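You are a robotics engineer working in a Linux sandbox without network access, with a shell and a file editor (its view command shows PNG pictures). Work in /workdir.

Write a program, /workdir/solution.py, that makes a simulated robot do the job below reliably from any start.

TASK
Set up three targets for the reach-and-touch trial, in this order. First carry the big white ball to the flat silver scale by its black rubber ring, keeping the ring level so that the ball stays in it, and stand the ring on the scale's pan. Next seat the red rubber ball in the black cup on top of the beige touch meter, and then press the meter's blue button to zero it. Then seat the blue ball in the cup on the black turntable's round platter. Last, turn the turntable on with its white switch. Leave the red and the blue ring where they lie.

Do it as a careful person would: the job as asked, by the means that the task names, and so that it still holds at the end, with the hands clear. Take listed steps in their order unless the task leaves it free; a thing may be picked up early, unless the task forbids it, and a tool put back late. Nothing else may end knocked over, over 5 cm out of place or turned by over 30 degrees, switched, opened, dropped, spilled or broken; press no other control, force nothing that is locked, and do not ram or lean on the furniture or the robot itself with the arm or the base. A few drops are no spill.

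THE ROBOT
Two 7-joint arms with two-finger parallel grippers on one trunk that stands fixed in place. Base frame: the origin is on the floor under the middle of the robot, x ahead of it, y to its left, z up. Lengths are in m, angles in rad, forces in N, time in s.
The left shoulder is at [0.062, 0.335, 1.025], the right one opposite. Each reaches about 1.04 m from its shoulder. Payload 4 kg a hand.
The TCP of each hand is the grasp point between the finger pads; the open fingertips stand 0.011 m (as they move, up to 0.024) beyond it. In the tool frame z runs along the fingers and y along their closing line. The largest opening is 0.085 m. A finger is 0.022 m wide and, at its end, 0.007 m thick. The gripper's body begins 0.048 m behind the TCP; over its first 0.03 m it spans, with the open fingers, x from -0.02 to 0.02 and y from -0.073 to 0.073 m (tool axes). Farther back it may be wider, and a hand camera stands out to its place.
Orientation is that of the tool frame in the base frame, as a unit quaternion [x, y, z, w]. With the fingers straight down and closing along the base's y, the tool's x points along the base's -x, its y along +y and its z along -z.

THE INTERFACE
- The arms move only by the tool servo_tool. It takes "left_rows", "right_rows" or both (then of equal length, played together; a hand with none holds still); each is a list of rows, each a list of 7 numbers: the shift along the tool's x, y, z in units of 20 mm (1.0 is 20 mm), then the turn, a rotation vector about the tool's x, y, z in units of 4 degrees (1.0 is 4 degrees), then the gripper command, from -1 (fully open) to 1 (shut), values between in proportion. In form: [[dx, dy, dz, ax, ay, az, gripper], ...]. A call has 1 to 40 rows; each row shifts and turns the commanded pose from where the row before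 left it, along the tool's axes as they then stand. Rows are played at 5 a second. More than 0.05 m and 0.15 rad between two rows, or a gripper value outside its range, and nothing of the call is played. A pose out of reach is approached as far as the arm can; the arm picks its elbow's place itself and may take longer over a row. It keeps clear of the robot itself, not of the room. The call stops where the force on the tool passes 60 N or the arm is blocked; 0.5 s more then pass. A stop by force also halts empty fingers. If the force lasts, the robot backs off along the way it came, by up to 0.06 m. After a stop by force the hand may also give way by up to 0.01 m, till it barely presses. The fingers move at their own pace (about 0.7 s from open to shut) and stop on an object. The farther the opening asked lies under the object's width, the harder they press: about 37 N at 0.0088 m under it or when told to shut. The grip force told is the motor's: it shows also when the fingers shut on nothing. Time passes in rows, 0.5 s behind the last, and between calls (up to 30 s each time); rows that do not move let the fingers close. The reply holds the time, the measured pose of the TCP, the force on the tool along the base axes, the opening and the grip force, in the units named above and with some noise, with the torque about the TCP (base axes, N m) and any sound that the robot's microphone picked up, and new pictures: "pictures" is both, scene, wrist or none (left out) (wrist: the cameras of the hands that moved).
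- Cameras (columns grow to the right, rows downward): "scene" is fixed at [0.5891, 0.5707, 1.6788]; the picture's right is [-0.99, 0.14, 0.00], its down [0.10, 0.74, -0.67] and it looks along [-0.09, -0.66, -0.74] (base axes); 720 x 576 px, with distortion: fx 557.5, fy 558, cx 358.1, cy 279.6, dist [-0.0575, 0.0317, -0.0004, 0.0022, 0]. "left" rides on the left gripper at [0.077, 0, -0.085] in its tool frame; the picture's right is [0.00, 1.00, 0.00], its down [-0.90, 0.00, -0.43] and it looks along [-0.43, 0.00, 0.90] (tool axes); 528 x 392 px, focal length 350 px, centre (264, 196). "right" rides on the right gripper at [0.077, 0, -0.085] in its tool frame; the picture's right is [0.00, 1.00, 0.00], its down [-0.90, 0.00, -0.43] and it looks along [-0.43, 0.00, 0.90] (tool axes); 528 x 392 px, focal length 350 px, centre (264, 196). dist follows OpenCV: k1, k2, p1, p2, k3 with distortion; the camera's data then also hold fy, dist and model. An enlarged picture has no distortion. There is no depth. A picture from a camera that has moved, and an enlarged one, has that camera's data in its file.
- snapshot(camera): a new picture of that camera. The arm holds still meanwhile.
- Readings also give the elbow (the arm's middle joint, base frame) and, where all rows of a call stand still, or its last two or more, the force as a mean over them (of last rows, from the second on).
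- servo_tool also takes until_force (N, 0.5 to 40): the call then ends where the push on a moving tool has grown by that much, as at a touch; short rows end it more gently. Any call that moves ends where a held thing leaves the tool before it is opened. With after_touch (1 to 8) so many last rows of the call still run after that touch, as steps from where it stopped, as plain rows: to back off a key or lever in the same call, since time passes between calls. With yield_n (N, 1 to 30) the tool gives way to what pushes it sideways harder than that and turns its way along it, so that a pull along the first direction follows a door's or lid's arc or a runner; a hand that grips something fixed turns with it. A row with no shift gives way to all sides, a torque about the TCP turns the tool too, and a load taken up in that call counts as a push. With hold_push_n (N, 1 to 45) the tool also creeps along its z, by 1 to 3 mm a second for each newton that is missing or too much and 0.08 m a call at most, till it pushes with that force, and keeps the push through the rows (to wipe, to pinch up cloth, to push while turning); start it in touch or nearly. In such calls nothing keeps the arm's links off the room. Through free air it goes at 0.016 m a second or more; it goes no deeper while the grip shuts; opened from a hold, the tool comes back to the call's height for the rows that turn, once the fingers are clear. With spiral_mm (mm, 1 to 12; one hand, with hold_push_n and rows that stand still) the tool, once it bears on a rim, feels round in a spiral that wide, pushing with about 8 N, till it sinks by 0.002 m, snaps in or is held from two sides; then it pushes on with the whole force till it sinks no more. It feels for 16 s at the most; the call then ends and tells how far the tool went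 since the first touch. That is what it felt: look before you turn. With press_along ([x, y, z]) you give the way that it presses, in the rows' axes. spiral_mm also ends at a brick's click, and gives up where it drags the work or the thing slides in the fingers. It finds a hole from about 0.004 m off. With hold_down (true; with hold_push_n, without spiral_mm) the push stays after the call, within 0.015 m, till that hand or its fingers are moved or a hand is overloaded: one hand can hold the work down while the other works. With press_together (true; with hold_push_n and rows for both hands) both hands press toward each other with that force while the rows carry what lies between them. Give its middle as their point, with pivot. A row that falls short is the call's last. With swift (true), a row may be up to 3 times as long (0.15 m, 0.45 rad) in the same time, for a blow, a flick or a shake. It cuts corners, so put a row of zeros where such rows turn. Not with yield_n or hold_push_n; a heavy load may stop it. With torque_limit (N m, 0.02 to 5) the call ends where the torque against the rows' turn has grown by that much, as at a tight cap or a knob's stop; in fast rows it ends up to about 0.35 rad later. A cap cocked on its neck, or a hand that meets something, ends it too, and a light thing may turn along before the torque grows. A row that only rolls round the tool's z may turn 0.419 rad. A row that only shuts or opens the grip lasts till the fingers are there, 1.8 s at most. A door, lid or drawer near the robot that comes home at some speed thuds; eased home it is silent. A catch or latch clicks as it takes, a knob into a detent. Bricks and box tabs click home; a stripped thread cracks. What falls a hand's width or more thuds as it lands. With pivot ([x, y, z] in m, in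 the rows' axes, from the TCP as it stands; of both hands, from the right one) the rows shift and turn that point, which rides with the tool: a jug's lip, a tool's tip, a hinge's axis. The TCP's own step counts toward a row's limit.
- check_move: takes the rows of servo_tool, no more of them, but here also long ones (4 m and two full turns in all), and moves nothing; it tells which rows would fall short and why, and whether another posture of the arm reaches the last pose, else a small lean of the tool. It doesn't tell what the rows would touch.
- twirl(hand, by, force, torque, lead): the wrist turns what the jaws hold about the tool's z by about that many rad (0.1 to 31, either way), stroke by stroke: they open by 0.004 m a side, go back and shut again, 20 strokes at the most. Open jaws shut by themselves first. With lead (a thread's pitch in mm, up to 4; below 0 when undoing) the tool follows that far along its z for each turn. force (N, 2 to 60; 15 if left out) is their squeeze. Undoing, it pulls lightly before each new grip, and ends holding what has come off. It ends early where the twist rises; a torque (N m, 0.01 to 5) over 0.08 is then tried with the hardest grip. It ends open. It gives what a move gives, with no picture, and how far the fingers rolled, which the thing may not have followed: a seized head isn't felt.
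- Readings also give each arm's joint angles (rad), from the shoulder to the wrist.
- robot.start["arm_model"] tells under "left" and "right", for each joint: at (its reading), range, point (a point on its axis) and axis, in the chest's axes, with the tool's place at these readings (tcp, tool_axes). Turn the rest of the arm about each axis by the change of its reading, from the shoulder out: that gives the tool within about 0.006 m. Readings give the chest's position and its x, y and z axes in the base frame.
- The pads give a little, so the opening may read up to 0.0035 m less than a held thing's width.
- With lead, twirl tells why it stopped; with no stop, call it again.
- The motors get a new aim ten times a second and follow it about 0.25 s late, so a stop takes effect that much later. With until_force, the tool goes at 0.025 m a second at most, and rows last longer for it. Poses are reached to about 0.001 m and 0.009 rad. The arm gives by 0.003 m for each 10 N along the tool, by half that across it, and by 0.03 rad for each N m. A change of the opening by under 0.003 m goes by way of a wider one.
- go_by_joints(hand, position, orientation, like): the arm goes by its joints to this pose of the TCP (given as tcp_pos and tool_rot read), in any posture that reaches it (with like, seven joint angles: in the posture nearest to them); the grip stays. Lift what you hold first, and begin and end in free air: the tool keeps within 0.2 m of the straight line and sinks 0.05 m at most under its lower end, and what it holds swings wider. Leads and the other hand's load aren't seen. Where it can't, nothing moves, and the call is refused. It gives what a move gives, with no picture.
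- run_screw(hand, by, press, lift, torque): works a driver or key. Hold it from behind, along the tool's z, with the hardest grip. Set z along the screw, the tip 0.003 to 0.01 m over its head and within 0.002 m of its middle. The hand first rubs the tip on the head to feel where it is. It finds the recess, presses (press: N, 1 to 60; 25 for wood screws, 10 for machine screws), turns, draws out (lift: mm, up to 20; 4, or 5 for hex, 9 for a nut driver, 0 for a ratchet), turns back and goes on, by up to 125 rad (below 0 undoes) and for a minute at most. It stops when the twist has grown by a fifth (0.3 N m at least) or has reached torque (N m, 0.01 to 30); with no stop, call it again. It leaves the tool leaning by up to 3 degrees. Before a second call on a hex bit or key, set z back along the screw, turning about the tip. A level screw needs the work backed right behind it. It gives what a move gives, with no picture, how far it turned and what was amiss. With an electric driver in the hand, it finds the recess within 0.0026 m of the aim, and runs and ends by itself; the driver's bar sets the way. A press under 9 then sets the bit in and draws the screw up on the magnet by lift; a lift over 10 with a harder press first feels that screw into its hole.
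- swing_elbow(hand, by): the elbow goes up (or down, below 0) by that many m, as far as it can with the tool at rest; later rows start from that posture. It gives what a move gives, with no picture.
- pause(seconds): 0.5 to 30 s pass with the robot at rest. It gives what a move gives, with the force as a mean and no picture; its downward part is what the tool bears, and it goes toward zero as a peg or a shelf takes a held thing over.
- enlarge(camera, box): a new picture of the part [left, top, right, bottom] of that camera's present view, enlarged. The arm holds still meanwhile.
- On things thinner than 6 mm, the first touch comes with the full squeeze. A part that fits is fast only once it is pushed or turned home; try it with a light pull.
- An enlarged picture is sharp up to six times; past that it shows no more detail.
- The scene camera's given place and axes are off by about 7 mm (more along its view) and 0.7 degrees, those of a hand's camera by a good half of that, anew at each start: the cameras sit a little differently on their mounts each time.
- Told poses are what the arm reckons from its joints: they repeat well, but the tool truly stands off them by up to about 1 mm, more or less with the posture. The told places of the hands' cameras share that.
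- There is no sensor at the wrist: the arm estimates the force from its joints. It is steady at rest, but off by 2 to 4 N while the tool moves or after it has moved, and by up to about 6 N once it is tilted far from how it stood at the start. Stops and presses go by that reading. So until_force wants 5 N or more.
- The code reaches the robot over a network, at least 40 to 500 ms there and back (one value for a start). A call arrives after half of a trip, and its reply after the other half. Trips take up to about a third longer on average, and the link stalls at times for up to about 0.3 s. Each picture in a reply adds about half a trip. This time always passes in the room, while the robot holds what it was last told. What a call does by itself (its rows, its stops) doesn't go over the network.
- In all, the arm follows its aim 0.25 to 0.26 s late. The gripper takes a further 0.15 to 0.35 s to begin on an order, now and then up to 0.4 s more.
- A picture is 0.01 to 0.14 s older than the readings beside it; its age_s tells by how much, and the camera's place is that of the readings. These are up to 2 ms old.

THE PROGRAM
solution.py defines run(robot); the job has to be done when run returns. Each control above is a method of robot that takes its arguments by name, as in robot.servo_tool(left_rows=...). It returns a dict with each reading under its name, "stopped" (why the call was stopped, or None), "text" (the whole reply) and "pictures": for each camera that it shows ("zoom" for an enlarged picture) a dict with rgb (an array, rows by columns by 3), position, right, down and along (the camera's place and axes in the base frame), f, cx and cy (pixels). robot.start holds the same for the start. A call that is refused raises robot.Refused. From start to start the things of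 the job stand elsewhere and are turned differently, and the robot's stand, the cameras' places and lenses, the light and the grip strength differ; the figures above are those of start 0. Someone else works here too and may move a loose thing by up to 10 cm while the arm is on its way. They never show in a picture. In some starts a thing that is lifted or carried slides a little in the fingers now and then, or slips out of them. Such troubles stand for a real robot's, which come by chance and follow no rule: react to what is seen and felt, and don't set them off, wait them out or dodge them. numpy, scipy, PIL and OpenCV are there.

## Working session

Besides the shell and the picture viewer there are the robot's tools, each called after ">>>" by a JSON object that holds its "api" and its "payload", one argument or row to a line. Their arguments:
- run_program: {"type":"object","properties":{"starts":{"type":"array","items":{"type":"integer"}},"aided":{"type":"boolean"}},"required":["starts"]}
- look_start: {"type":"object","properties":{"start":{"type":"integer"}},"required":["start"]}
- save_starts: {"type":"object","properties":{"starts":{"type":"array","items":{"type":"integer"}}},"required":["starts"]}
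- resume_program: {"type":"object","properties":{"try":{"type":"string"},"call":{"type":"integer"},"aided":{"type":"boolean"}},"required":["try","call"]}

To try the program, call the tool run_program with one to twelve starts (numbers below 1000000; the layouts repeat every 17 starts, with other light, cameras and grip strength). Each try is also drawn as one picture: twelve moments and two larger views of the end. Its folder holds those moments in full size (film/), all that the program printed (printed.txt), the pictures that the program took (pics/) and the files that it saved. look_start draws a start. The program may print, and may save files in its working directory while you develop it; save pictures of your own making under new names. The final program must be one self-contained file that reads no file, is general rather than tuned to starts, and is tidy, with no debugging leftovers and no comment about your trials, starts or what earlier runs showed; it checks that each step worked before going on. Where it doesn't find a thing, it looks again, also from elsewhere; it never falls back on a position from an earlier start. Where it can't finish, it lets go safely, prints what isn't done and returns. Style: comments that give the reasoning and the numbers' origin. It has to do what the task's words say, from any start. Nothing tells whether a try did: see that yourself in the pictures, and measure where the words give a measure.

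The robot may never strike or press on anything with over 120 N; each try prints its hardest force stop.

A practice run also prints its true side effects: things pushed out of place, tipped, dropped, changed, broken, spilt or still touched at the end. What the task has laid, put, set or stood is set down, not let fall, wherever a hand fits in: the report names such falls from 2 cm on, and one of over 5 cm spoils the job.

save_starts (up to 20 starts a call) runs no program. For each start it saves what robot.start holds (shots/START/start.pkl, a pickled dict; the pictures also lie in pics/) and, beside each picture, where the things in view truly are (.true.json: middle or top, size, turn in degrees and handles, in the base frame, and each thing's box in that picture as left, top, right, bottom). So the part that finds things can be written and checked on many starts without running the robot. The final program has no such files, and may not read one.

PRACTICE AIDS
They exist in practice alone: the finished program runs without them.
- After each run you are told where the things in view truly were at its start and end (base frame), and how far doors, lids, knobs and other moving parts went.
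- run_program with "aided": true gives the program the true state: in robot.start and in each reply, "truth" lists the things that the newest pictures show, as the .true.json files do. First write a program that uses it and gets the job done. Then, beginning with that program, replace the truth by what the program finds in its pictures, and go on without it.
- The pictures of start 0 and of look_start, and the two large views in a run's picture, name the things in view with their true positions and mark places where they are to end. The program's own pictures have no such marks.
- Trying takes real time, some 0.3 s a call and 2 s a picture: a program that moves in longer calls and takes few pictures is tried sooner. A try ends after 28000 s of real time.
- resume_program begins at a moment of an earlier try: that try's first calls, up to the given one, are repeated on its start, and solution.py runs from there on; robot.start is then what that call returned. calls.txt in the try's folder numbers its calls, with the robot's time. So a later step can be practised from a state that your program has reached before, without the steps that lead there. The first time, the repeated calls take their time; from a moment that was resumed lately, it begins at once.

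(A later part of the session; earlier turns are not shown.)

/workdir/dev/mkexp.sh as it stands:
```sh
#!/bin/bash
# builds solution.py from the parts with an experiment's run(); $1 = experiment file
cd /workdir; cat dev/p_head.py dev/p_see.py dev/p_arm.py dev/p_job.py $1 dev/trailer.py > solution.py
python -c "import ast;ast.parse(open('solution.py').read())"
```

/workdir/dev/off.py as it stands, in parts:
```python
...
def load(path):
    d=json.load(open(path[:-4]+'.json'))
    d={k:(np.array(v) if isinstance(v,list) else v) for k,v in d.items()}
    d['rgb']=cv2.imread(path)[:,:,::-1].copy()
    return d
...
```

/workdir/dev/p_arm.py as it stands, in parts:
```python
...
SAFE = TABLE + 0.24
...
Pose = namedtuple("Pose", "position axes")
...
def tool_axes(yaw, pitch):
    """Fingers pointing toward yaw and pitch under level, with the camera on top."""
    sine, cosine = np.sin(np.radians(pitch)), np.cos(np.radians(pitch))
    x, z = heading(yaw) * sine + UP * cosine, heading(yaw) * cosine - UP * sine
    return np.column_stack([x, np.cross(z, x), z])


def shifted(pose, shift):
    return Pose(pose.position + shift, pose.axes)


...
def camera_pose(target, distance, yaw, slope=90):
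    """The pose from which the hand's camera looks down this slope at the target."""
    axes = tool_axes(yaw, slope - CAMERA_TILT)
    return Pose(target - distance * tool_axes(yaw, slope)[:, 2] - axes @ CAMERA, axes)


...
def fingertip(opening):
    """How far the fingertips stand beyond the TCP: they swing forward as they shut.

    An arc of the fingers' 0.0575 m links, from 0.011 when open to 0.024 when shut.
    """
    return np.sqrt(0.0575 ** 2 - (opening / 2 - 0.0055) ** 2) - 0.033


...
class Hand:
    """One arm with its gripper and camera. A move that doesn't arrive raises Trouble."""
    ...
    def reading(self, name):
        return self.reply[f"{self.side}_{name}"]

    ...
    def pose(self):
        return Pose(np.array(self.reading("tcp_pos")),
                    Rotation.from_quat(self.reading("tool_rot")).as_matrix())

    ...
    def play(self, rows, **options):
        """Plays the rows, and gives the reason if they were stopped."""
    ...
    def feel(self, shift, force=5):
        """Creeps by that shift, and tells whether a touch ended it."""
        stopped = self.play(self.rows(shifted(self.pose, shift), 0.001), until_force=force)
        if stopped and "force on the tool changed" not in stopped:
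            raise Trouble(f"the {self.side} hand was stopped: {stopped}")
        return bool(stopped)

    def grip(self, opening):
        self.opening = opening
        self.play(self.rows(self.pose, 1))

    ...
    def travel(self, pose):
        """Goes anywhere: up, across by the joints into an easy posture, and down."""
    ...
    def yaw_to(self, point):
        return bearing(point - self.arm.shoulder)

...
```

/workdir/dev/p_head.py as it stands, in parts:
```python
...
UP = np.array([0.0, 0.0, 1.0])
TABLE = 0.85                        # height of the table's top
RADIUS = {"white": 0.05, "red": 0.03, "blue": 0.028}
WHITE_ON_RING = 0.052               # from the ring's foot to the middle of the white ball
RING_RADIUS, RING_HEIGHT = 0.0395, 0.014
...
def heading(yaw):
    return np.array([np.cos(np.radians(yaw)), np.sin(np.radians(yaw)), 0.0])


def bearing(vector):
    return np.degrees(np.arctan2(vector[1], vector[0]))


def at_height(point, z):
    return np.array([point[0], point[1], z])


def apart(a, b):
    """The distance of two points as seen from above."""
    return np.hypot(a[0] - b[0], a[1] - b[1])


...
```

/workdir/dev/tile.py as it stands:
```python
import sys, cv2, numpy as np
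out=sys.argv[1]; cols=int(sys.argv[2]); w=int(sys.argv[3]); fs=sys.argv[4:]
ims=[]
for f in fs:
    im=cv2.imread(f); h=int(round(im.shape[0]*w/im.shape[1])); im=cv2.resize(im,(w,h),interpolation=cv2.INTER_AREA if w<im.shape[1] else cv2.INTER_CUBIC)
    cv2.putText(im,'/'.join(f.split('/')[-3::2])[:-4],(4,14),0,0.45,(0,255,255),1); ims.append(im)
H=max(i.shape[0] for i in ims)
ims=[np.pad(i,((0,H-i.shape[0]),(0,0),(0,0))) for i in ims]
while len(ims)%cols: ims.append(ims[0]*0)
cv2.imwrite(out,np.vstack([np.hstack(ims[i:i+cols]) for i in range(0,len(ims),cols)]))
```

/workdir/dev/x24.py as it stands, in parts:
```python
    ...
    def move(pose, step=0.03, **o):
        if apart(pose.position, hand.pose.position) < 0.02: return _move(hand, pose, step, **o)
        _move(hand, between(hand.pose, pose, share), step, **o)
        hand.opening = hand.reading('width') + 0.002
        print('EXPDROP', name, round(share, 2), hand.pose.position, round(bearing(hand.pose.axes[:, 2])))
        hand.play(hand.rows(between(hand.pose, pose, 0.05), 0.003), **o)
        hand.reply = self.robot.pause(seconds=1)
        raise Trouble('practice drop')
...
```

```bash
cd /workdir; for s in 153 154 155 156 157 158 159 160; do echo "== $s"; sed 's/ q\[.*//' runs/058_start$s/log.txt | grep -E "EXPDROP|RINGS|ROLLS|MOVE|WALL|CARRY|DOWN|Trying|PICK|Done: st|Not done|ONPAN" | cut -c1-150 | awk '!(/RINGS/ && /\[\]$/)' | head -40; done; ls runs/058_start159/pics | grep right.png | tr '\n' ' '
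```

```text
== 153
CARRY z 0.9347070107468124
EXPDROP white 0.35 [ 0.6777 -0.261   0.9354] 73
Trying to stand the white ball's ring on the scale: practice drop
RINGS [ 0.8269 -0.2083  0.8989] [array([ 0.6785, -0.2518,  0.857 ])]
ROLLS 0.0074 [ 0.9257 -0.2239  0.85  ] -9.000000000000012 0.09999999999999999 62
MOVE [ 0.9257 -0.2239  0.85  ] (60, 1) (1, np.float64(-0.030549382188356337))
ROLLS 0.0109 [ 0.9264 -0.2187  0.85  ] -6.0000000000000036 0.09999999999999999 62
MOVE [ 0.9264 -0.2187  0.85  ] (60, 1) (1, np.float64(-0.01496292922185654))
ROLLS 0.0132 [ 0.9268 -0.2135  0.85  ] -3.000000000000027 0.09999999999999999 62
MOVE [ 0.9268 -0.2135  0.85  ] (60, -1) (1, np.float64(-0.11672701528352945))
ROLLS 0.0159 [ 0.9269 -0.2083  0.85  ] 0.0 0.09999999999999998 62
MOVE [ 0.9269 -0.2083  0.85  ] (60, -1) (1, np.float64(-0.00010128116172247043))
ROLLS 0.0183 [ 0.9268 -0.203   0.85  ] 2.999999999999995 0.09999999999999998 62
MOVE [ 0.9268 -0.203   0.85  ] (60, -1) (1, np.float64(-0.019862238116128382))
ROLLS 0.0203 [ 0.9264 -0.1978  0.85  ] 6.0000000000000036 0.09999999999999999 62
MOVE [ 0.9264 -0.1978  0.85  ] (60, -1) (1, np.float64(-0.033773057739762934))
ROLLS 0.0182 [ 0.9257 -0.1926  0.85  ] 8.999999999999996 0.09999999999999998 62
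MOVE [ 0.9257 -0.1926  0.85  ] (60, -1) (1, np.float64(-0.04174338983261149))
ROLLS 0.0161 [ 0.9248 -0.1875  0.85  ] 12.000000000000012 0.09999999999999996 62
MOVE [ 0.9248 -0.1875  0.85  ] (60, 1) (1, np.float64(-0.03621802959019923))
ROLLS 0.014 [ 0.9235 -0.1824  0.85  ] 15.000000000000005 0.09999999999999996 62
MOVE [ 0.9235 -0.1824  0.85  ] (70, -1) (1, np.float64(-0.014120816166951142))
ROLLS 0.0112 [ 0.922  -0.1774  0.85  ] 18.000000000000004 0.09999999999999999 62
MOVE [ 0.922  -0.1774  0.85  ] (60, 1) (1, np.float64(-0.03559576149759916))
ROLLS 0.008 [ 0.9203 -0.1724  0.85  ] 21.0 0.09999999999999996 62
MOVE [ 0.9203 -0.1724  0.85  ] (70, 1) (1, np.float64(-0.14057005081227375))
ROLLS 0.0049 [ 0.9183 -0.1676  0.85  ] 24.000000000000004 0.09999999999999996 62
MOVE [ 0.9183 -0.1676  0.85  ] (60, -1) (1, np.float64(-0.010377048426501827))
ROLLS 0.0074 [ 0.9553 -0.2286  0.85  ] -9.00000000000001 0.13 62
MOVE [ 0.9553 -0.2286  0.85  ] (50, -1) (1, np.float64(0.22262616136054408))
ROLLS 0.0113 [ 0.9562 -0.2219  0.85  ] -5.999999999999998 0.12999999999999995 62
MOVE [ 0.9562 -0.2219  0.85  ] (50, -1) (1, np.float64(0.012407678504664996))
ROLLS 0.0143 [ 0.9568 -0.2151  0.85  ] -3.0000000000000324 0.12999999999999995 62
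MOVE [ 0.9568 -0.2151  0.85  ] (50, -1) (1, np.float64(-0.1931895949248804))
ROLLS 0.0161 [ 0.9569 -0.2083  0.85  ] 0.0 0.13 62
MOVE [ 0.9569 -0.2083  0.85  ] (50, 1) (np.float64(0.703103032652069), np.float64(-0.08408675062102043))
ROLLS 0.0174 [ 0.9568 -0.2015  0.85  ] 2.9999999999999956 0.12999999999999995 62
MOVE [ 0.9568 -0.2015  0.85  ] (50, 1) (np.float64(0.703103032652069), np.float64(-0.14075773497743954))
ROLLS 0.0187 [ 0.9562 -0.1947  0.85  ] 5.999999999999998 0.12999999999999995 62
MOVE [ 0.9562 -0.1947  0.85  ] (70, -1) (1, np.float64(-0.04030913737798191))
== 154
CARRY z 0.9497070107468124
Trying to stand the white ball's ring on the scale: the right hand was stopped: stopped in row 9 (right hand): the held thing left the tool; the comma
RINGS [ 0.7302 -0.1533  0.8998] [array([ 0.7073, -0.3128,  0.857 ])]
ROLLS 0.0057 [ 0.83   -0.1585  0.85  ] -3.000000000000027 0.09999999999999999 72
MOVE [ 0.83   -0.1585  0.85  ] (70, -1) (1, np.float64(0.6537629085589041))
WALL 0.0161 42.9
CARRY z 1.0037110995090623
DOWN True [0.001  0.0008 0.0003]
RINGS [ 0.7298 -0.1534  0.8996] [array([ 0.831 , -0.1574,  0.857 ])]
ROLLS 0.0066 [ 0.831  -0.1574  0.85  ] -2.2363530978408286 0.10127888494489476 72
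CARRY z 0.9597070107468124
Trying to stand the white ball's ring on the scale: the right hand was stopped: stopped in row 3 (right hand): the held thing left the tool; the comma
RINGS [0.8697 0.0017 0.901 ] [array([ 0.8046, -0.1379,  0.857 ])]
MOVE [ 0.7097 -0.2701  0.8495] (60, -1) (1, 1)
WALL 0.0173 42.6
CARRY z 0.9931427895583703
Trying to stand the white ball's ring on the scale: the right hand was stopped: stopped in row 8 (right hand): the held thing left the tool; the comma
RINGS [0.8702 0.002  0.9003] [array([ 0.7981, -0.1412,  0.857 ])]
MOVE [ 0.7097 -0.2701  0.8495] (70, -1) (1, 1)
WALL 0.0163 42.4
CARRY z 0.9882040887622499
DOWN True [0.0008 0.0001 0.0007]
RINGS [0.8699 0.0023 0.9008] [array([ 0.7087, -0.2701,  0.857 ])]
PICK white [0.8697 0.0019 0.9   ] [-0.0038 -0.0004  0.0392] 0.0792 7.2
PICK white [0.8697 0.0019 0.9   ] [-0.0014  0.0021  0.0365] 0.0808 19.3
PICK white [0.8697 0.0019 0.9   ] [-0.0015  0.0001  0.033 ] 0.0785 2.2
Trying to stand the white ball's ring on the scale: the fingers get no hold on the white ball
RINGS [0.8816 0.0062 0.901 ] [array([ 0.7087, -0.2699,  0.857 ])]
PICK white [0.8822 0.006  0.9   ] [-0.005  -0.0003  0.0408] 0.0764 0.1
PICK white [0.8822 0.006  0.9   ] [-0.0031 -0.0005  0.0358] 0.0796 5.9
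PICK white [0.8822 0.006  0.9   ] [-0.0041  0.0001  0.0346] 0.0788 4.6
Trying to stand the white ball's ring on the scale: the fingers get no hold on the white ball
RINGS [0.8928 0.0108 0.9004] [array([ 0.7086, -0.2702,  0.857 ])]
PICK white [0.893  0.0106 0.9   ] [-0.0077 -0.0021  0.0418] 0.0772 0.1
PICK white [0.893  0.0106 0.9   ] [-0.0003 -0.0006  0.0339] 0.0775 1.9
PICK white [0.893  0.0106 0.9   ] [-0.002  -0.0011  0.0315] 0.078 2.3
Trying to stand the white ball's ring on the scale: the fingers get no hold on the white ball
RINGS [0.9046 0.019  0.9008] [array([ 0.7088, -0.2702,  0.857 ])]
PICK white [0.9046 0.0189 0.9   ] [-0.0053 -0.0006  0.0388] 0.076 3.1
PICK white [0.9046 0.0189 0.9   ] [-0.0017  0.0006  0.0351] 0.078 2.0
== 155
CARRY z 0.9497070107468124
EXPDROP white 0.0 [ 0.6594 -0.3892  0.9492] 85
Trying to stand the white ball's ring on the scale: practice drop
RINGS [ 0.644  -0.2586  0.9002] [array([ 0.667 , -0.3858,  0.857 ])]
ROLLS 0.0067 [ 0.7428 -0.2743  0.85  ] -9.000000000000012 0.09999999999999999 72
MOVE [ 0.7428 -0.2743  0.85  ] (70, -1) (1, 1)
WALL 0.0043 0.0
Trying to stand the white ball's ring on the scale: the fingers get no hold on the empty ring
RINGS [ 0.6438 -0.2588  0.9002] [array([ 0.5905, -0.3585,  0.857 ])]
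ROLLS 0.0041 [ 0.7416 -0.2796  0.85  ] -12.000000000000027 0.09999999999999996 72
MOVE [ 0.7416 -0.2796  0.85  ] (70, -1) (1, 1)
WALL 0.0161 30.8
CARRY z 1.0237110995090624
DOWN True [-0.0009 -0.0001  0.0049]
RINGS [ 0.6437 -0.2583  0.8999] [array([ 0.747 , -0.2923,  0.857 ])]
ROLLS 0.0063 [ 0.7425 -0.2739  0.85  ] -9.000000000000012 0.09999999999999999 72
MOVE [ 0.7425 -0.2739  0.85  ] (70, -1) (1, 1)
WALL 0.0161 30.6
CARRY z 0.9787110995090622
Trying to stand the white ball's ring on the scale: the right hand was stopped: stopped in row 10 (right hand): the held thing left the tool; the comm
RINGS [ 0.6437 -0.2585  0.9003] [array([ 0.743 , -0.2958,  0.857 ])]
ROLLS 0.0065 [ 0.7425 -0.2741  0.85  ] -9.000000000000012 0.09999999999999999 72
MOVE [ 0.7425 -0.2741  0.85  ] (70, -1) (1, 1)
WALL 0.0175 30.7
CARRY z 0.9787110995090622
Trying to stand the white ball's ring on the scale: the right hand was stopped: stopped in row 8 (right hand): the held thing left the tool; the comma
RINGS [ 0.6437 -0.2582  0.9004] [array([ 0.742 , -0.3007,  0.857 ])]
ROLLS 0.0063 [ 0.7425 -0.2739  0.85  ] -9.000000000000012 0.09999999999999999 72
MOVE [ 0.7425 -0.2739  0.85  ] (70, -1) (1, 1)
WALL 0.018 30.9
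CARRY z 0.9737110995090622
DOWN True [0.0008 0.0003 0.0037]
RINGS [ 0.6437 -0.2584  0.9002] [array([ 0.7541, -0.2865,  0.857 ])]
ROLLS 0.005 [ 0.7541 -0.2865  0.85  ] -14.285242101709233 0.11395978305538443 72
CARRY z 0.9497070107468124
DOWN True [ 0.0011 -0.0008  0.0025]
ONPAN 0.9444444444444444 [0.002  0.003  0.0015] [0.002  0.0049 0.0535]
Done: stand the white ball's ring on the scale
== 156
CARRY z 0.9497070107468124
EXPDROP white 0.0 [ 0.661  -0.2895  0.9492] 90
Trying to stand the white ball's ring on the scale: practice drop
RINGS [ 0.6567 -0.1585  0.9003] [array([ 0.6561, -0.2895,  0.857 ])]
ROLLS 0.0056 [ 0.7561 -0.1689  0.85  ] -6.0000000000000036 0.09999999999999999 72
MOVE [ 0.7561 -0.1689  0.85  ] (50, -1) (1, 1)
WALL 0.0189 29.7
CARRY z 1.00777876040448
DOWN True [0.0002 0.0021 0.0047]
RINGS [ 0.6567 -0.1586  0.9002] [array([ 0.7604, -0.1806,  0.857 ])]
ROLLS 0.0013 [ 0.7604 -0.1806  0.85  ] -11.975984585097557 0.10597224279097528 72
RINGS [ 0.7621 -0.1813  0.9142] [array([ 0.7992, -0.1745,  0.857 ])]
ROLLS 0.0399 [ 0.7992 -0.1745  0.85  ] 10.379921092711513 0.03774534687813887 72
CARRY z 0.9497070107468124
DOWN True [ 0.0009 -0.0003  0.0002]
ONPAN 0.9166666666666666 [ 0.0017 -0.0007  0.0008] [ 0.0017 -0.0007  0.0528]
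Done: stand the white ball's ring on the scale
== 157
CARRY z 0.9297070107468124
EXPDROP white 0.22 [ 0.6562 -0.3008  0.9291] 77
Trying to stand the white ball's ring on the scale: practice drop
RINGS [ 0.6559 -0.2005  0.9001] [array([ 0.6595, -0.2862,  0.857 ])]
ROLLS 0.0042 [ 0.825  -0.2182  0.85  ] -5.999999999999999 0.17 72
MOVE [ 0.825  -0.2182  0.85  ] (70, -1) (1, 1)
WALL 0.0168 37.0
CARRY z 1.0037110995090623
Trying to stand the white ball's ring on the scale: the right hand was stopped: stopped in row 10 (right hand): the held thing left the tool; the comm
RINGS [ 0.6552 -0.1991  0.9001] [array([ 0.6597, -0.2951,  0.857 ])]
MOVE [ 0.709  -0.3207  0.8501] (70, -1) (1, 1)
WALL 0.016 36.8
CARRY z 0.98380408876225
DOWN True [ 0.0002 -0.0001  0.0013]
RINGS [ 0.6552 -0.199   0.8999] [array([ 0.7131, -0.3335,  0.857 ])]
PICK white [ 0.6553 -0.1986  0.9   ] [-0.0021 -0.0008  0.0388] 0.0815 20.1
PICK white [ 0.6553 -0.1986  0.9   ] [-0.0003  0.0008  0.0333] 0.086 34.2
CARRY z 1.002787661557091
Trying to stand the white ball's ring on the scale: the right hand was stopped: stopped in row 4 (right hand): the held thing left the tool; the comma
RINGS [ 0.6568 -0.1963  0.8999] [array([ 0.713, -0.333,  0.857]), array([ 0.6915, -0.274 ,  0.857 ])]
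PICK white [ 0.657  -0.1963  0.9   ] [-0.0014 -0.0005  0.0381] 0.0823 20.8
PICK white [ 0.657  -0.1963  0.9   ] [-0.0005 -0.0006  0.0337] 0.086 34.1
CARRY z 1.0031545254834602
Trying to stand the white ball's ring on the scale: the right hand was stopped: stopped in row 4 (right hand): the held thing left the tool; the comma
RINGS [ 0.6548 -0.1964  0.8995] [array([ 0.7135, -0.3323,  0.857 ])]
PICK white [ 0.6547 -0.1958  0.9   ] [-0.0001 -0.0003  0.038 ] 0.0829 22.1
PICK white [ 0.6547 -0.1958  0.9   ] [-0.0003 -0.0005  0.0337] 0.086 34.9
CARRY z 1.0031288147652437
Trying to stand the white ball's ring on the scale: the right hand was stopped: stopped in row 4 (right hand): the held thing left the tool; the comma
RINGS [ 0.6533 -0.1961  0.8996] [array([ 0.7083, -0.3324,  0.857 ])]
PICK white [ 0.6536 -0.1954  0.9   ] [-0.0008 -0.0015  0.039 ] 0.0815 14.7
PICK white [ 0.6536 -0.1954  0.9   ] [-0.0003 -0.0009  0.0337] 0.0865 35.2
CARRY z 1.0031041057388568
Trying to stand the white ball's ring on the scale: the right hand was stopped: stopped in row 5 (right hand): the held thing left the tool; the comma
RINGS [ 0.651  -0.1965  0.8998] [array([ 0.716 , -0.3311,  0.857 ])]
PICK white [ 0.6509 -0.1958  0.9   ] [-0.0008 -0.0002  0.0381] 0.0829 23.7
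PICK white [ 0.6509 -0.1958  0.9   ] [ 0.0001 -0.0006  0.0336] 0.086 34.3
CARRY z 1.0029548969518156
Trying to stand the white ball's ring on the scale: the right hand was stopped: stopped in row 4 (right hand): the held thing left the tool; the comma
RINGS [ 0.6497 -0.1974  0.8999] [array([ 0.7081, -0.3232,  0.857 ])]
== 158
CARRY z 0.9497070107468124
EXPDROP white 0.07 [ 0.6446 -0.2635  0.9499] 90
Trying to stand the white ball's ring on the scale: practice drop
RINGS [ 0.6384 -0.1563  0.9007] [array([ 0.645 , -0.2699,  0.857 ])]
ROLLS 0.0055 [ 0.7372 -0.172   0.85  ] -9.000000000000012 0.09999999999999999 72
MOVE [ 0.7372 -0.172   0.85  ] (60, -1) (1, 1)
WALL 0.0179 28.7
CARRY z 1.0086498003051827
DOWN True [-0.001   0.0001  0.0028]
RINGS [ 0.6387 -0.1563  0.9005] [array([ 0.7413, -0.1758,  0.857 ])]
ROLLS 0.0047 [ 0.7413 -0.1758  0.85  ] -10.756465423755055 0.10449890983817385 72
CARRY z 0.9497070107468124
DOWN True [ 0.     -0.0008  0.0007]
ONPAN 0.9861111111111112 [-0.0007 -0.0051 -0.0055] [-0.0007 -0.0052  0.0465]
Done: stand the white ball's ring on the scale
== 159
CARRY z 0.9497070107468124
EXPDROP white 0.09 [ 0.7355 -0.2637  0.9498] 75
Trying to stand the white ball's ring on the scale: practice drop
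RINGS [ 0.8048 -0.1597  0.8996] [array([ 0.7274, -0.2706,  0.857 ])]
ROLLS 0.0058 [ 0.9036 -0.1753  0.85  ] -9.000000000000012 0.09999999999999999 62
MOVE [ 0.9036 -0.1753  0.85  ] (60, 1) (1, np.float64(-0.05880097675487941))
ROLLS 0.0095 [ 0.9042 -0.1701  0.85  ] -6.0000000000000036 0.09999999999999999 62
MOVE [ 0.9042 -0.1701  0.85  ] (60, 1) (1, np.float64(-0.050695465726118515))
ROLLS 0.0122 [ 0.9047 -0.1649  0.85  ] -3.000000000000027 0.09999999999999999 62
MOVE [ 0.9047 -0.1649  0.85  ] (60, 1) (1, np.float64(-0.03660482063821743))
ROLLS 0.0147 [ 0.9048 -0.1597  0.85  ] 0.0 0.09999999999999998 62
MOVE [ 0.9048 -0.1597  0.85  ] (60, 1) (1, np.float64(-0.0166540853927968))
ROLLS 0.0175 [ 0.9047 -0.1544  0.85  ] 2.999999999999995 0.09999999999999998 62
MOVE [ 0.9047 -0.1544  0.85  ] (60, -1) (1, np.float64(-0.010757296443796548))
ROLLS 0.0204 [ 0.9042 -0.1492  0.85  ] 6.0000000000000036 0.09999999999999999 62
MOVE [ 0.9042 -0.1492  0.85  ] (60, -1) (1, np.float64(-0.03212259349303411))
ROLLS 0.0229 [ 0.9036 -0.144   0.85  ] 8.999999999999996 0.09999999999999998 62
MOVE [ 0.9036 -0.144   0.85  ] (60, -1) (1, np.float64(-0.04766033219945672))
ROLLS 0.0191 [ 0.9026 -0.1389  0.85  ] 11.999999999999998 0.10000000000000007 62
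MOVE [ 0.9026 -0.1389  0.85  ] (60, 1) (1, np.float64(-0.02775907105909796))
ROLLS 0.0149 [ 0.9014 -0.1338  0.85  ] 15.000000000000005 0.09999999999999996 62
MOVE [ 0.9014 -0.1338  0.85  ] (60, -1) (1, np.float64(-0.060887759491359654))
ROLLS 0.0107 [ 0.8999 -0.1288  0.85  ] 18.000000000000004 0.09999999999999999 62
MOVE [ 0.8999 -0.1288  0.85  ] (70, -1) (1, np.float64(-0.02342820876362027))
ROLLS 0.0058 [ 0.9332 -0.18    0.85  ] -9.00000000000001 0.13 62
MOVE [ 0.9332 -0.18    0.85  ] (50, -1) (1, np.float64(0.45580977659028227))
WALL 0.0188 30.2
CARRY z 1.0127787604044798
Trying to stand the white ball's ring on the scale: the right hand was stopped: the pose is out of reach
CARRY z 1.0172999999999999
DOWN True [0.0008 0.001  0.0032]
RINGS [ 0.8047 -0.1599  0.9002] [array([ 0.7229, -0.2692,  0.857 ])]
ROLLS 0.006 [ 0.9035 -0.1756  0.85  ] -9.000000000000012 0.09999999999999999 62
MOVE [ 0.9035 -0.1756  0.85  ] (60, 1) (1, np.float64(-0.07211072027322514))
ROLLS 0.0097 [ 0.9042 -0.1704  0.85  ] -6.0000000000000036 0.09999999999999999 62
MOVE [ 0.9042 -0.1704  0.85  ] (70, -1) (1, np.float64(-0.008471438237636977))
ROLLS 0.0124 [ 0.9046 -0.1652  0.85  ] -3.000000000000027 0.09999999999999999 62
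MOVE [ 0.9046 -0.1652  0.85  ] (60, 1) (1, np.float64(-0.049760129337360175))
ROLLS 0.0149 [ 0.9047 -0.1599  0.85  ] 0.0 0.09999999999999998 62
MOVE [ 0.9047 -0.1599  0.85  ] (60, 1) (1, np.float64(-0.029700391088971316))
== 160
CARRY z 0.9347070107468124
EXPDROP white 0.21 [ 0.6598 -0.2991  0.9343] 77
Trying to stand the white ball's ring on the scale: practice drop
RINGS [ 0.6877 -0.2037  0.9004] [array([ 0.6605, -0.2897,  0.857 ])]
ROLLS 0.0063 [ 0.7876 -0.209   0.85  ] -3.000000000000027 0.09999999999999999 72
MOVE [ 0.7876 -0.209   0.85  ] (50, -1) (1, np.float64(0.8617362715800593))
WALL 0.0175 33.9
CARRY z 1.02777876040448
DOWN True [ 0.0005 -0.0002 -0.0007]
RINGS [ 0.6878 -0.2038  0.8999] [array([ 0.7941, -0.2211,  0.857 ]), array([ 0.8093, -0.1663,  0.857 ])]
ROLLS 0.0015 [ 0.7941 -0.2211  0.85  ] -9.25868474794937 0.10773024152954742 72
CARRY z 0.9497070107468124
DOWN True [-0.     -0.0005  0.002 ]
ONPAN 0.9583333333333334 [0.0018 0.0039 0.0023] [0.0018 0.0039 0.0543]
Done: stand the white ball's ring on the scale
000_right.png 006_right.png 008_right.png 012_right.png 014_right.png 025_right.png 028_right.png 036_right.png 038_right.png 043_right.png 064_right.png 068_right.png 073_right.png 097_right.png 101_right.png 117_right.png 121_right.png 141_right.png 145_right.png 148_right.png 164_right.png 168_right.png 173_right.png 176_right.png 178_right.png 196_right.png 201_right.png 205_right.png 209_right.png 213_right.png 218_right.png 222_right.png 226_right.png 230_right.png 234_right.png 239_right.png 243_right.png 247_right.png 251_right.png 256_right.png 260_right.png 
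```

```bash
cd /workdir; cat dev/x23.py; python - <<'E'
import json,glob
f=sorted(glob.glob('shots/*/pics/*scene*.true.json'))[0]
for t in json.load(open(f)) if isinstance(json.load(open(f)),list) else json.load(open(f)).get('things',[]): print({k:v for k,v in t.items() if k!='box'})
E
python dev/tile.py /tmp/a.png 3 528 runs/058_start159/pics/{073,097,101,141,145,148}_right.png
```

```text
def run(robot):
    h = Hand(robot, "right")
    last = [np.array([0.68, -0.3, 0.857])]
    def state():
        T = robot.snapshot(camera='right')['truth']
        b = next((np.array(t['centre']) for t in T if t['name'] == 'white ball'), None)
        c = [np.array(t['centre']) for t in T if t['name'] == 'rubber ball ring' and t['centre'][0] > 0.58]
        if c: last[0] = c[0]
        return last[0], b
    h.travel(camera_pose(np.array([0.7, -0.3, 0.88]), 0.35, 0))
    c, b = state(); home = at_height(c, TABLE)
    job = Job(robot); job.right = h
    for pitch, wpitch, out, turn in CASES:
        foot = at_height(c, TABLE)
        axes = tool_axes(out, 72)
        p = Pose(foot - 0.06 * heading(out) + 0.025 * UP - axes @ [0.011, 0, fingertip(0.036)], axes)
        h.travel(h.overhead(p)); h.grip(0.036)
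        h.move(p); h.move(shifted(p, 0.02 * heading(out)), 0.01)
        h.move(shifted(p, 0.055 * heading(out) + 0.04 * UP), 0.005)
        h.move(shifted(p, 0.07 * heading(out) + 0.04 * UP), 0.005)
        h.travel(camera_pose(np.array([0.7, -0.3, 0.88]), 0.35, 0))
        c, b = state(); print('EXP out', c, b, round(apart(c, b), 3))
        if apart(c, b) < 0.02: return
        spot = at_height(b, TABLE) + 0.1 * heading(turn)
        pick, put = wall_pose(at_height(c, TABLE), 0, wpitch, -1), wall_pose(spot, 35, wpitch, -1)
        h.travel(backed(pick, WITHDRAW)); h.grip(0.05); h.move(pick, until_force=15)
        held = h.take('ring', at_height(c, TABLE), 0.004, (0.007, 0.022))
        print('EXP wall', wpitch, held, h.reading('width'), h.reading('grasp_force'), 'gap', round(clearance(hand_spheres(put, 0.05), [Block(b, 0, [0, 0], 0.05)]), 3))
        h.move(shifted(h.pose, 0.12 * UP)); h.move(Pose(at_height(put.position, h.pose.position[2]), put.axes))
        job.set_down(h, put, 0.005); h.rise()
        c, b2 = state(); print('EXP put', (1000 * (c - spot)).round(), 'ball moved', (1000 * (b2 - b)).round()); b = b2
        foot = at_height(c, TABLE); yaw = bearing(c - b)
        poses = roll_poses(foot + 0.002 * heading(yaw + 90), b - 0.003 * heading(yaw + 90), pitch)
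        h.travel(h.overhead(poses[0])); h.grip(ROLL_OPENING); h.move(poses[0], until_force=15)
        for pose in poses[1:]:
            h.play(h.rows(pose, 0.004))
            c2, b2 = state()
            print('EXP', pitch, 'ring', (1000 * (c2 - foot) @ heading(yaw)).round(), 'ball', (1000 * (b2 - c2) @ np.array([heading(yaw), heading(yaw + 90), UP]).T).round(), h.reading('contact_force'))
        h.move(backed(h.pose, 0.05)); h.grip(OPEN)
        c, b = state(); print('EXP end', c, b)
        if apart(c, b) > 0.02: return
        p = ring_pose(at_height(c, TABLE), 40)
        h.travel(h.overhead(backed(p, 0.045))); h.move(backed(p, 0.045)); h.move(p, 0.008, within=0.0007); h.grip(0.07); h.grip(0.062)
        h.move(shifted(h.pose, 0.006 * UP)); h.move(shifted(ring_pose(home, 55), 0.006 * UP), 0.015); h.move(ring_pose(home, 55)); h.release()
        c, b = state()
CASES = [(62, 55, 70, -12), (52, 45, 60, -5), (72, 65, 90, -4), (52, 50, 45, 0)]
{'name': 'rubber ball ring', 'centre': [0.76, -0.32, 0.857], 'size': [0.079, 0.079, 0.014], 'yaw': -90.0, 'tilt': 0, 'foot_top_z': [0.85, 0.864]}
{'name': 'bench scale pan', 'top': [0.538, -0.103, 0.868], 'size': [0.146, 0.14], 'yaw': -90.0}
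{'name': 'red ball', 'centre': [0.57, -0.28, 0.88], 'size': [0.06, 0.06, 0.06], 'yaw': -90.0, 'tilt': 0, 'foot_top_z': [0.85, 0.91]}
{'name': 'touch meter seat', 'top': [0.81, -0.07, 0.917], 'size': [0.048, 0.048], 'yaw': -90.0}
{'name': 'zero button', 'centre': [0.679, -0.115, 0.909], 'handles': [[0.679, -0.115, 0.913]], 'moves': 'slides', 'axis': [0.0, 0.0, -1.0], 'now': -0.0, 'shut_open': [0.0, 0.004]}
{'name': 'blue ball', 'centre': [0.53, 0.18, 0.878], 'size': [0.056, 0.056, 0.056], 'yaw': -90.0, 'tilt': 0, 'foot_top_z': [0.85, 0.906]}
{'name': 'turntable cup', 'top': [0.825, 0.145, 0.914], 'size': [0.048, 0.048], 'yaw': -90.0}
{'name': 'turntable switch', 'centre': [0.672, 0.27, 0.905], 'handles': [[0.67, 0.27, 0.911]], 'moves': 'turns', 'axis': [0.0, 1.0, 0.0], 'pivot': [0.677, 0.27, 0.895], 'now': -25.0, 'shut_open': [-25.0, 25.0]}
{'name': 'rubber ball ring', 'centre': [0.53, 0.18, 0.857], 'size': [0.079, 0.079, 0.014], 'yaw': -90.0, 'tilt': 0, 'foot_top_z': [0.85, 0.864]}
{'name': 'speed dial', 'centre': [0.678, 0.12, 0.91], 'handles': [[0.678, 0.12, 0.914]], 'moves': 'turns', 'axis': [0.0, 0.0, -1.0], 'pivot': [0.678, 0.12, 0.896], 'now': -50.0, 'shut_open': [-50.0, 50.0]}
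{'name': 'bench scale', 'centre': [0.52, -0.103, 0.859], 'size': [0.17, 0.22, 0.018], 'yaw': -90.0, 'tilt': 0, 'foot_top_z': [0.85, 0.868]}
{'name': 'bench scale tare button', 'centre': [0.434, -0.158, 0.869], 'handles': [[0.434, -0.158, 0.871]], 'moves': 'slides', 'axis': [0.0, 0.0, -1.0], 'now': -0.0, 'shut_open': [0.0, 0.002]}
```

View /tmp/a.png

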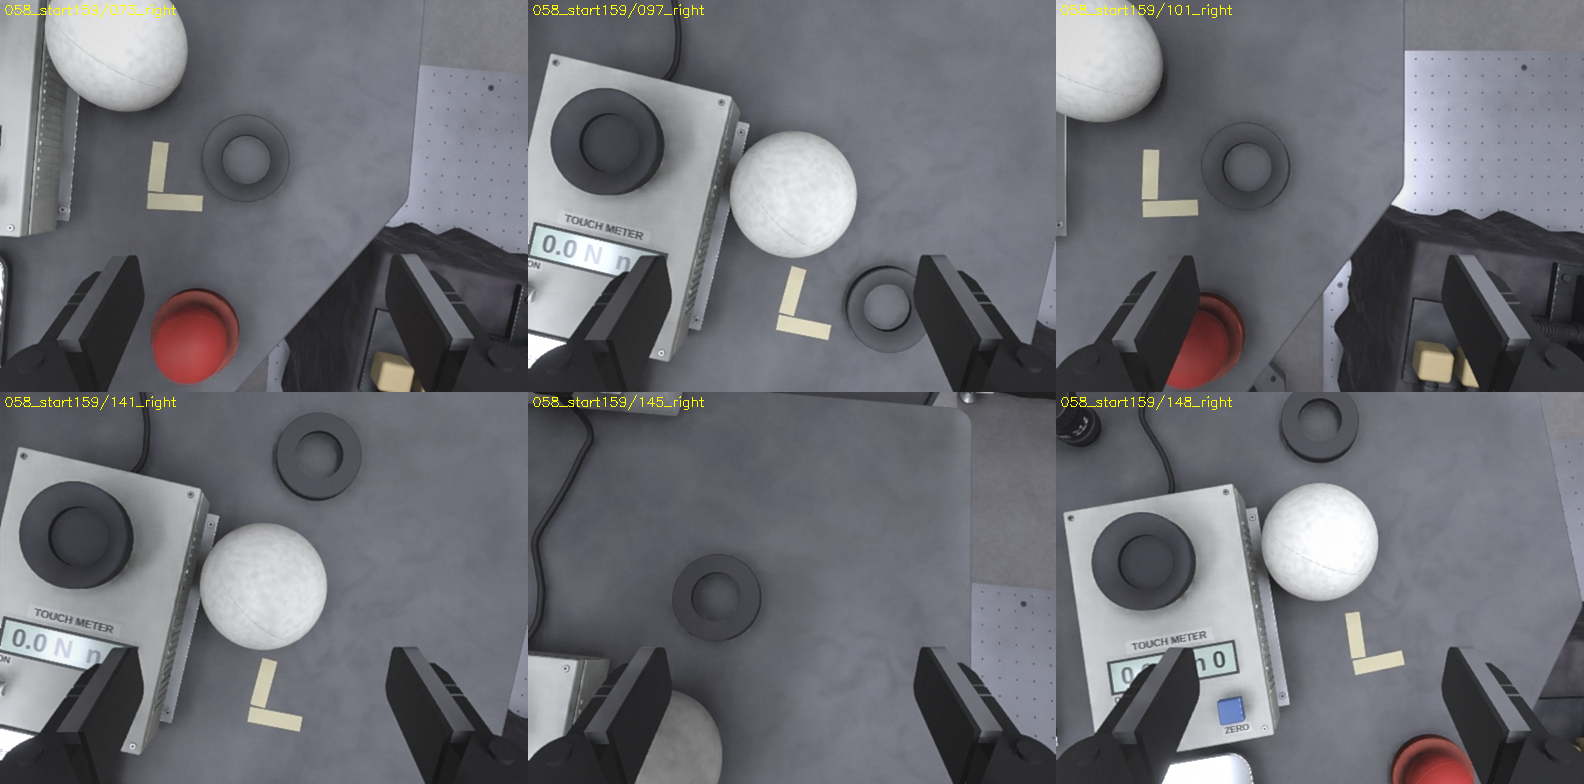

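```bash
cd /workdir; mkdir -p dev/old/058; cp dev/p_*.py dev/old/058/; cat > dev/x25.py <<'E'

def ball_height(way):
    """height of the ball's middle over the floor at that distance from the ring's middle"""
    R = RADIUS["white"]
    edge = RING_HEIGHT + np.sqrt(np.maximum(R ** 2 - np.maximum(way - RING_RADIUS, 0) ** 2, 0))
    return np.where(way > 0.03, np.maximum(R, edge), np.interp(way, [0, 0.03], [WHITE_ON_RING, R + RING_HEIGHT]))

def stroke(ball, goal, foot, axes, lead=0.5):
    R = RADIUS["white"]
    track = np.linspace(at_height(ball, 0), at_height(goal, 0), 25)
    track[:, 2] = foot[2] + ball_height(np.linalg.norm(track[:, :2] - foot[:2], axis=1))
    turns = np.r_[0, np.cumsum(np.linalg.norm(np.diff(track, axis=0), axis=1))] / R
    turns -= lead * turns[-1]
    u = heading(bearing(goal - ball))
    corner = axes @ [-0.011, 0, fingertip(0)]
    return [Pose(c + R * (np.sin(t) * u + np.cos(t) * UP) - corner, axes) for c, t in zip(track, turns)]

def run(robot):
    h = Hand(robot, "right")
    last = [np.array([0.68, -0.3, 0.857]), None]
    def state():
        T = robot.snapshot(camera='right')['truth']
        b = next((np.array(t['centre']) for t in T if t['name'] == 'white ball'), last[1])
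        c = [np.array(t['centre']) for t in T if t['name'] == 'rubber ball ring' and t['centre'][0] > 0.58 and t['centre'][1] < 0]
        if c: last[0] = c[0]
        last[1] = b
        return last[0], b
    h.travel(camera_pose(np.array([0.7, -0.3, 0.88]), 0.35, 0))
    c, b = state()
    def go(goal, pitch, push, lead=0.5, err=(0, 0, 0)):
        c, b = last
        axes = tool_axes(h.yaw_to(b), pitch)
        poses = stroke(b + err, goal + err, at_height(c, TABLE), axes, lead)
        h.move(shifted(poses[0], 0.03 * UP)); h.grip(0)
        h.move(shifted(poses[0], 0.008 * UP), 0.01)
        t = h.feel(-0.016 * UP)
        dz = h.pose.position[2] - poses[0].position[2]
        rows = [[*((q.position - p.position) @ axes / 0.02).tolist(), 0, 0, 0, 1] for p, q in zip(poses, poses[1:])]
        s = h.play(rows, **(dict(hold_push_n=push, press_along=(-UP @ axes).tolist()) if push else {}))
        F = h.reading('contact_force'); dz2 = h.pose.position[2] - poses[-1].position[2]
        h.move(shifted(h.pose, 0.015 * UP), 0.005); h.move(shifted(h.pose, 0.05 * UP))
        c2, b2 = state()
        u = heading(bearing(goal - b)); B = np.array([u, np.cross(UP, u), UP]).T
        print('EXP', pitch, push, 'dir', round(bearing(u)), 'len', round(1000 * apart(goal, b)), t, 'dz', round(1000 * dz, 1), round(1000 * dz2, 1), F, s, 'ball miss', (1000 * (b2 - at_height(goal, b2[2])) @ B).round(), 'z', b2[2], 'ring moved', (1000 * (c2 - c) @ B).round(), 'apart', round(1000 * apart(b2, c2)))
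    h.travel(Pose(at_height(b, SAFE), tool_axes(h.yaw_to(b), 50)))
    for pitch, push, out, lead in CASES:
        c, b = last
        go(c + 0.05 * heading(out), pitch, push, 0.6)
        for _ in range(2):
            c, b = last
            if apart(c, b) < 0.11: go(b + 0.04 * heading(out), pitch, push)
        for _ in range(5):
            c, b = last
            d = apart(c, b)
            if d < 0.01: break
            u = heading(bearing(b - c))
            if d > 0.085: go(c + max(d - 0.05, 0.076) * u, pitch, push)
            else: go(c + min(0.025, d - 0.02) * u, pitch, push, lead)
        print('EXP end', last)
CASES = [(50, 8, 90, 0.4), (50, 8, 30, 0.5), (60, 6, 70, 0.3), (45, 0, 60, 0.4)]
E
dev/mkexp.sh dev/x25.py
```

```text
(no output)
```

>>> {"api": "run_program", "payload": {
  "starts": [161,162],
  "aided": true
}}

```text
start 161: the program ran to its end; ended at 76 s after 40 calls; force stops 0; side effects: none; picture: runs/059_start161/film.png
truly, at the start (base frame, m): rubber ball ring middle [0.71, -0.32, 0.857], turned -90.0 degrees; bench scale pan top [0.488, 0.008, 0.868], turned -90.0 degrees; red ball middle [0.52, -0.28, 0.88], turned -90.0 degrees; touch meter seat top [0.76, -0.07, 0.917], turned -90.0 degrees; zero button middle [0.629, -0.115, 0.909], slid to -0.0 (shut 0.0, open 0.004); blue ball middle [0.48, 0.18, 0.878], turned -90.0 degrees; turntable cup top [0.775, 0.145, 0.914], turned -90.0 degrees; turntable switch middle [0.622, 0.27, 0.905], turned to -25.0 degrees (shut -25.0, open 25.0); rubber ball ring middle [0.48, 0.18, 0.857], turned -90.0 degrees; bench scale middle [0.47, 0.008, 0.859], turned -90.0 degrees; bench scale tare button middle [0.384, -0.047, 0.869], slid to -0.0 (shut 0.0,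 open 0.002); speed dial middle [0.628, 0.12, 0.91], turned to -50.0 degrees (shut -50.0, open 50.0); touch meter switch middle [0.633, -0.022, 0.91], turned to 25.0 degrees (shut -25.0, open 25.0)
truly, at the end (base frame, m): rubber ball ring middle [0.709, -0.321, 0.857], turned -89.0 degrees; bench scale pan top [0.488, 0.008, 0.868], turned -90.0 degrees; red ball middle [0.52, -0.28, 0.88], turned -90.0 degrees; touch meter seat top [0.76, -0.07, 0.917], turned -90.0 degrees; zero button middle [0.629, -0.115, 0.909], slid to -0.0 (shut 0.0, open 0.004); blue ball middle [0.48, 0.18, 0.878], turned -90.0 degrees; turntable cup top [0.775, 0.145, 0.914], turned -90.0 degrees; turntable switch middle [0.622, 0.27, 0.905], turned to -25.0 degrees (shut -25.0, open 25.0); white ball middle [0.962, -0.195, 0.9], turned -90.0 degrees; touch meter plug middle [1.048, -0.09, 0.93], turned -90.0 degrees; touch meter cord middle [0.945, -0.075, 0.859]; lens cap middle [0.92, 0.005, 0.902], turned -88.0 degrees; camera lens middle [0.92, 0.005, 0.877], turned -88.0 degrees; touch meter cup middle [0.76, -0.07, 0.92], slid to 0.0 (shut -0.001, open 0.006); rubber ball ring middle [0.48, 0.18, 0.857], turned -90.0 degrees; target turntable plug middle [1.048, 0.16, 0.93], turned -90.0 degrees
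truly, parts that move: zero button slides from 0 (shut) to 4 (open) mm: -0 at the start, -0 to -0 on the way, -0 at the end; turntable switch turns from -25 (shut) to 25 (open) degrees: -25 at the start, -25 to -25 on the way, -25 at the end; bench scale tare button slides from 0 (shut) to 2 (open) mm: -0 at the start, -0 to -0 on the way, -0 at the end; speed dial turns from -50 (shut) to 50 (open) degrees: -50 at the start, -50 to -50 on the way, -50 at the end; touch meter switch turns from -25 (shut) to 25 (open) degrees: 25 at the start, 25 to 25 on the way, 25 at the end; touch meter cup slides from -1 (shut) to 6 (open) mm: 0 at the start, 0 to 0 on the way, 0 at the end
Traceback (most recent call last):
  File "solution.py", line 1537, in run
    try: _run(Spy())
         ~~~~^^^^^^^
  File "solution.py", line 1497, in run
    if d > 0.085: go(c + max(d - 0.05, 0.076) * u, pitch, push)
                  ~~^^^^^^^^^^^^^^^^^^^^^^^^^^^^^^^^^^^^^^^^^^^
  File "solution.py", line 1474, in go
    h.move(shifted(poses[0], 0.03 * UP)); h.grip(0)
    ~~~~~~^^^^^^^^^^^^^^^^^^^^^^^^^^^^^^
  File "solution.py", line 629, in move
    raise Trouble(f"the {self.side} hand was stopped: {stopped}")
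<run_path>.Trouble: the right hand was stopped: the pose is out of reach

start 162: the program ran to its end; ended at 282 s after 135 calls; force stops 0; side effects: none; picture: runs/059_start162/film.png
truly, at the start (base frame, m): rubber ball ring middle [0.66, -0.27, 0.857], turned -90.0 degrees; bench scale pan top [0.438, 0.056, 0.868], turned -90.0 degrees; red ball middle [0.47, -0.23, 0.88], turned -90.0 degrees; touch meter seat top [0.71, -0.02, 0.917], turned -90.0 degrees; zero button middle [0.579, -0.065, 0.909], slid to -0.0 (shut 0.0, open 0.004); blue ball middle [0.43, 0.23, 0.878], turned -90.0 degrees; turntable cup top [0.725, 0.195, 0.914], turned -90.0 degrees; turntable switch middle [0.572, 0.32, 0.905], turned to -25.0 degrees (shut -25.0, open 25.0); rubber ball ring middle [0.43, 0.23, 0.857], turned -90.0 degrees; bench scale middle [0.42, 0.056, 0.859], turned -90.0 degrees; bench scale tare button middle [0.334, 0.001, 0.869], slid to -0.0 (shut 0.0, open 0.002); speed dial middle [0.578, 0.17, 0.91], turned to -50.0 degrees (shut -50.0, open 50.0); touch meter switch middle [0.583, 0.028, 0.91], turned to 25.0 degrees (shut -25.0, open 25.0); rubber ball ring middle [0.47, -0.23, 0.857], turned -90.0 degrees
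truly, at the end (base frame, m): rubber ball ring middle [0.653, -0.271, 0.857], turned -91.0 degrees; bench scale pan top [0.438, 0.056, 0.868], turned -90.0 degrees; red ball middle [0.47, -0.23, 0.88], turned -90.0 degrees; touch meter seat top [0.71, -0.02, 0.917], turned -90.0 degrees; zero button middle [0.579, -0.065, 0.909], slid to -0.0 (shut 0.0, open 0.004); blue ball middle [0.43, 0.23, 0.878], turned -90.0 degrees; turntable cup top [0.725, 0.195, 0.914], turned -90.0 degrees; turntable switch middle [0.572, 0.32, 0.905], turned to -25.0 degrees (shut -25.0, open 25.0); white ball middle [0.653, -0.271, 0.902], turned -111.0 degrees; touch meter cup middle [0.71, -0.02, 0.92], slid to 0.0 (shut -0.001, open 0.006); rubber ball ring middle [0.47, -0.23, 0.857], turned -90.0 degrees; touch meter switch middle [0.583, 0.028, 0.91], turned to 25.0 degrees (shut -25.0, open 25.0); touch meter cord middle [0.895, -0.025, 0.859]; lens cap middle [0.87, 0.055, 0.902], turned -88.0 degrees; camera lens middle [0.87, 0.055, 0.877], turned -88.0 degrees; touch meter plug middle [0.998, -0.04, 0.93], turned -90.0 degrees
truly, parts that move: zero button slides from 0 (shut) to 4 (open) mm: -0 at the start, -0 to -0 on the way, -0 at the end; turntable switch turns from -25 (shut) to 25 (open) degrees: -25 at the start, -25 to -25 on the way, -25 at the end; bench scale tare button slides from 0 (shut) to 2 (open) mm: -0 at the start, -0 to -0 on the way, -0 at the end; speed dial turns from -50 (shut) to 50 (open) degrees: -50 at the start, -50 to -50 on the way, -50 at the end; touch meter switch turns from -25 (shut) to 25 (open) degrees: 25 at the start, 25 to 25 on the way, 25 at the end; touch meter cup slides from -1 (shut) to 6 (open) mm: 0 at the start, 0 to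 0 on the way, 0 at the end
```

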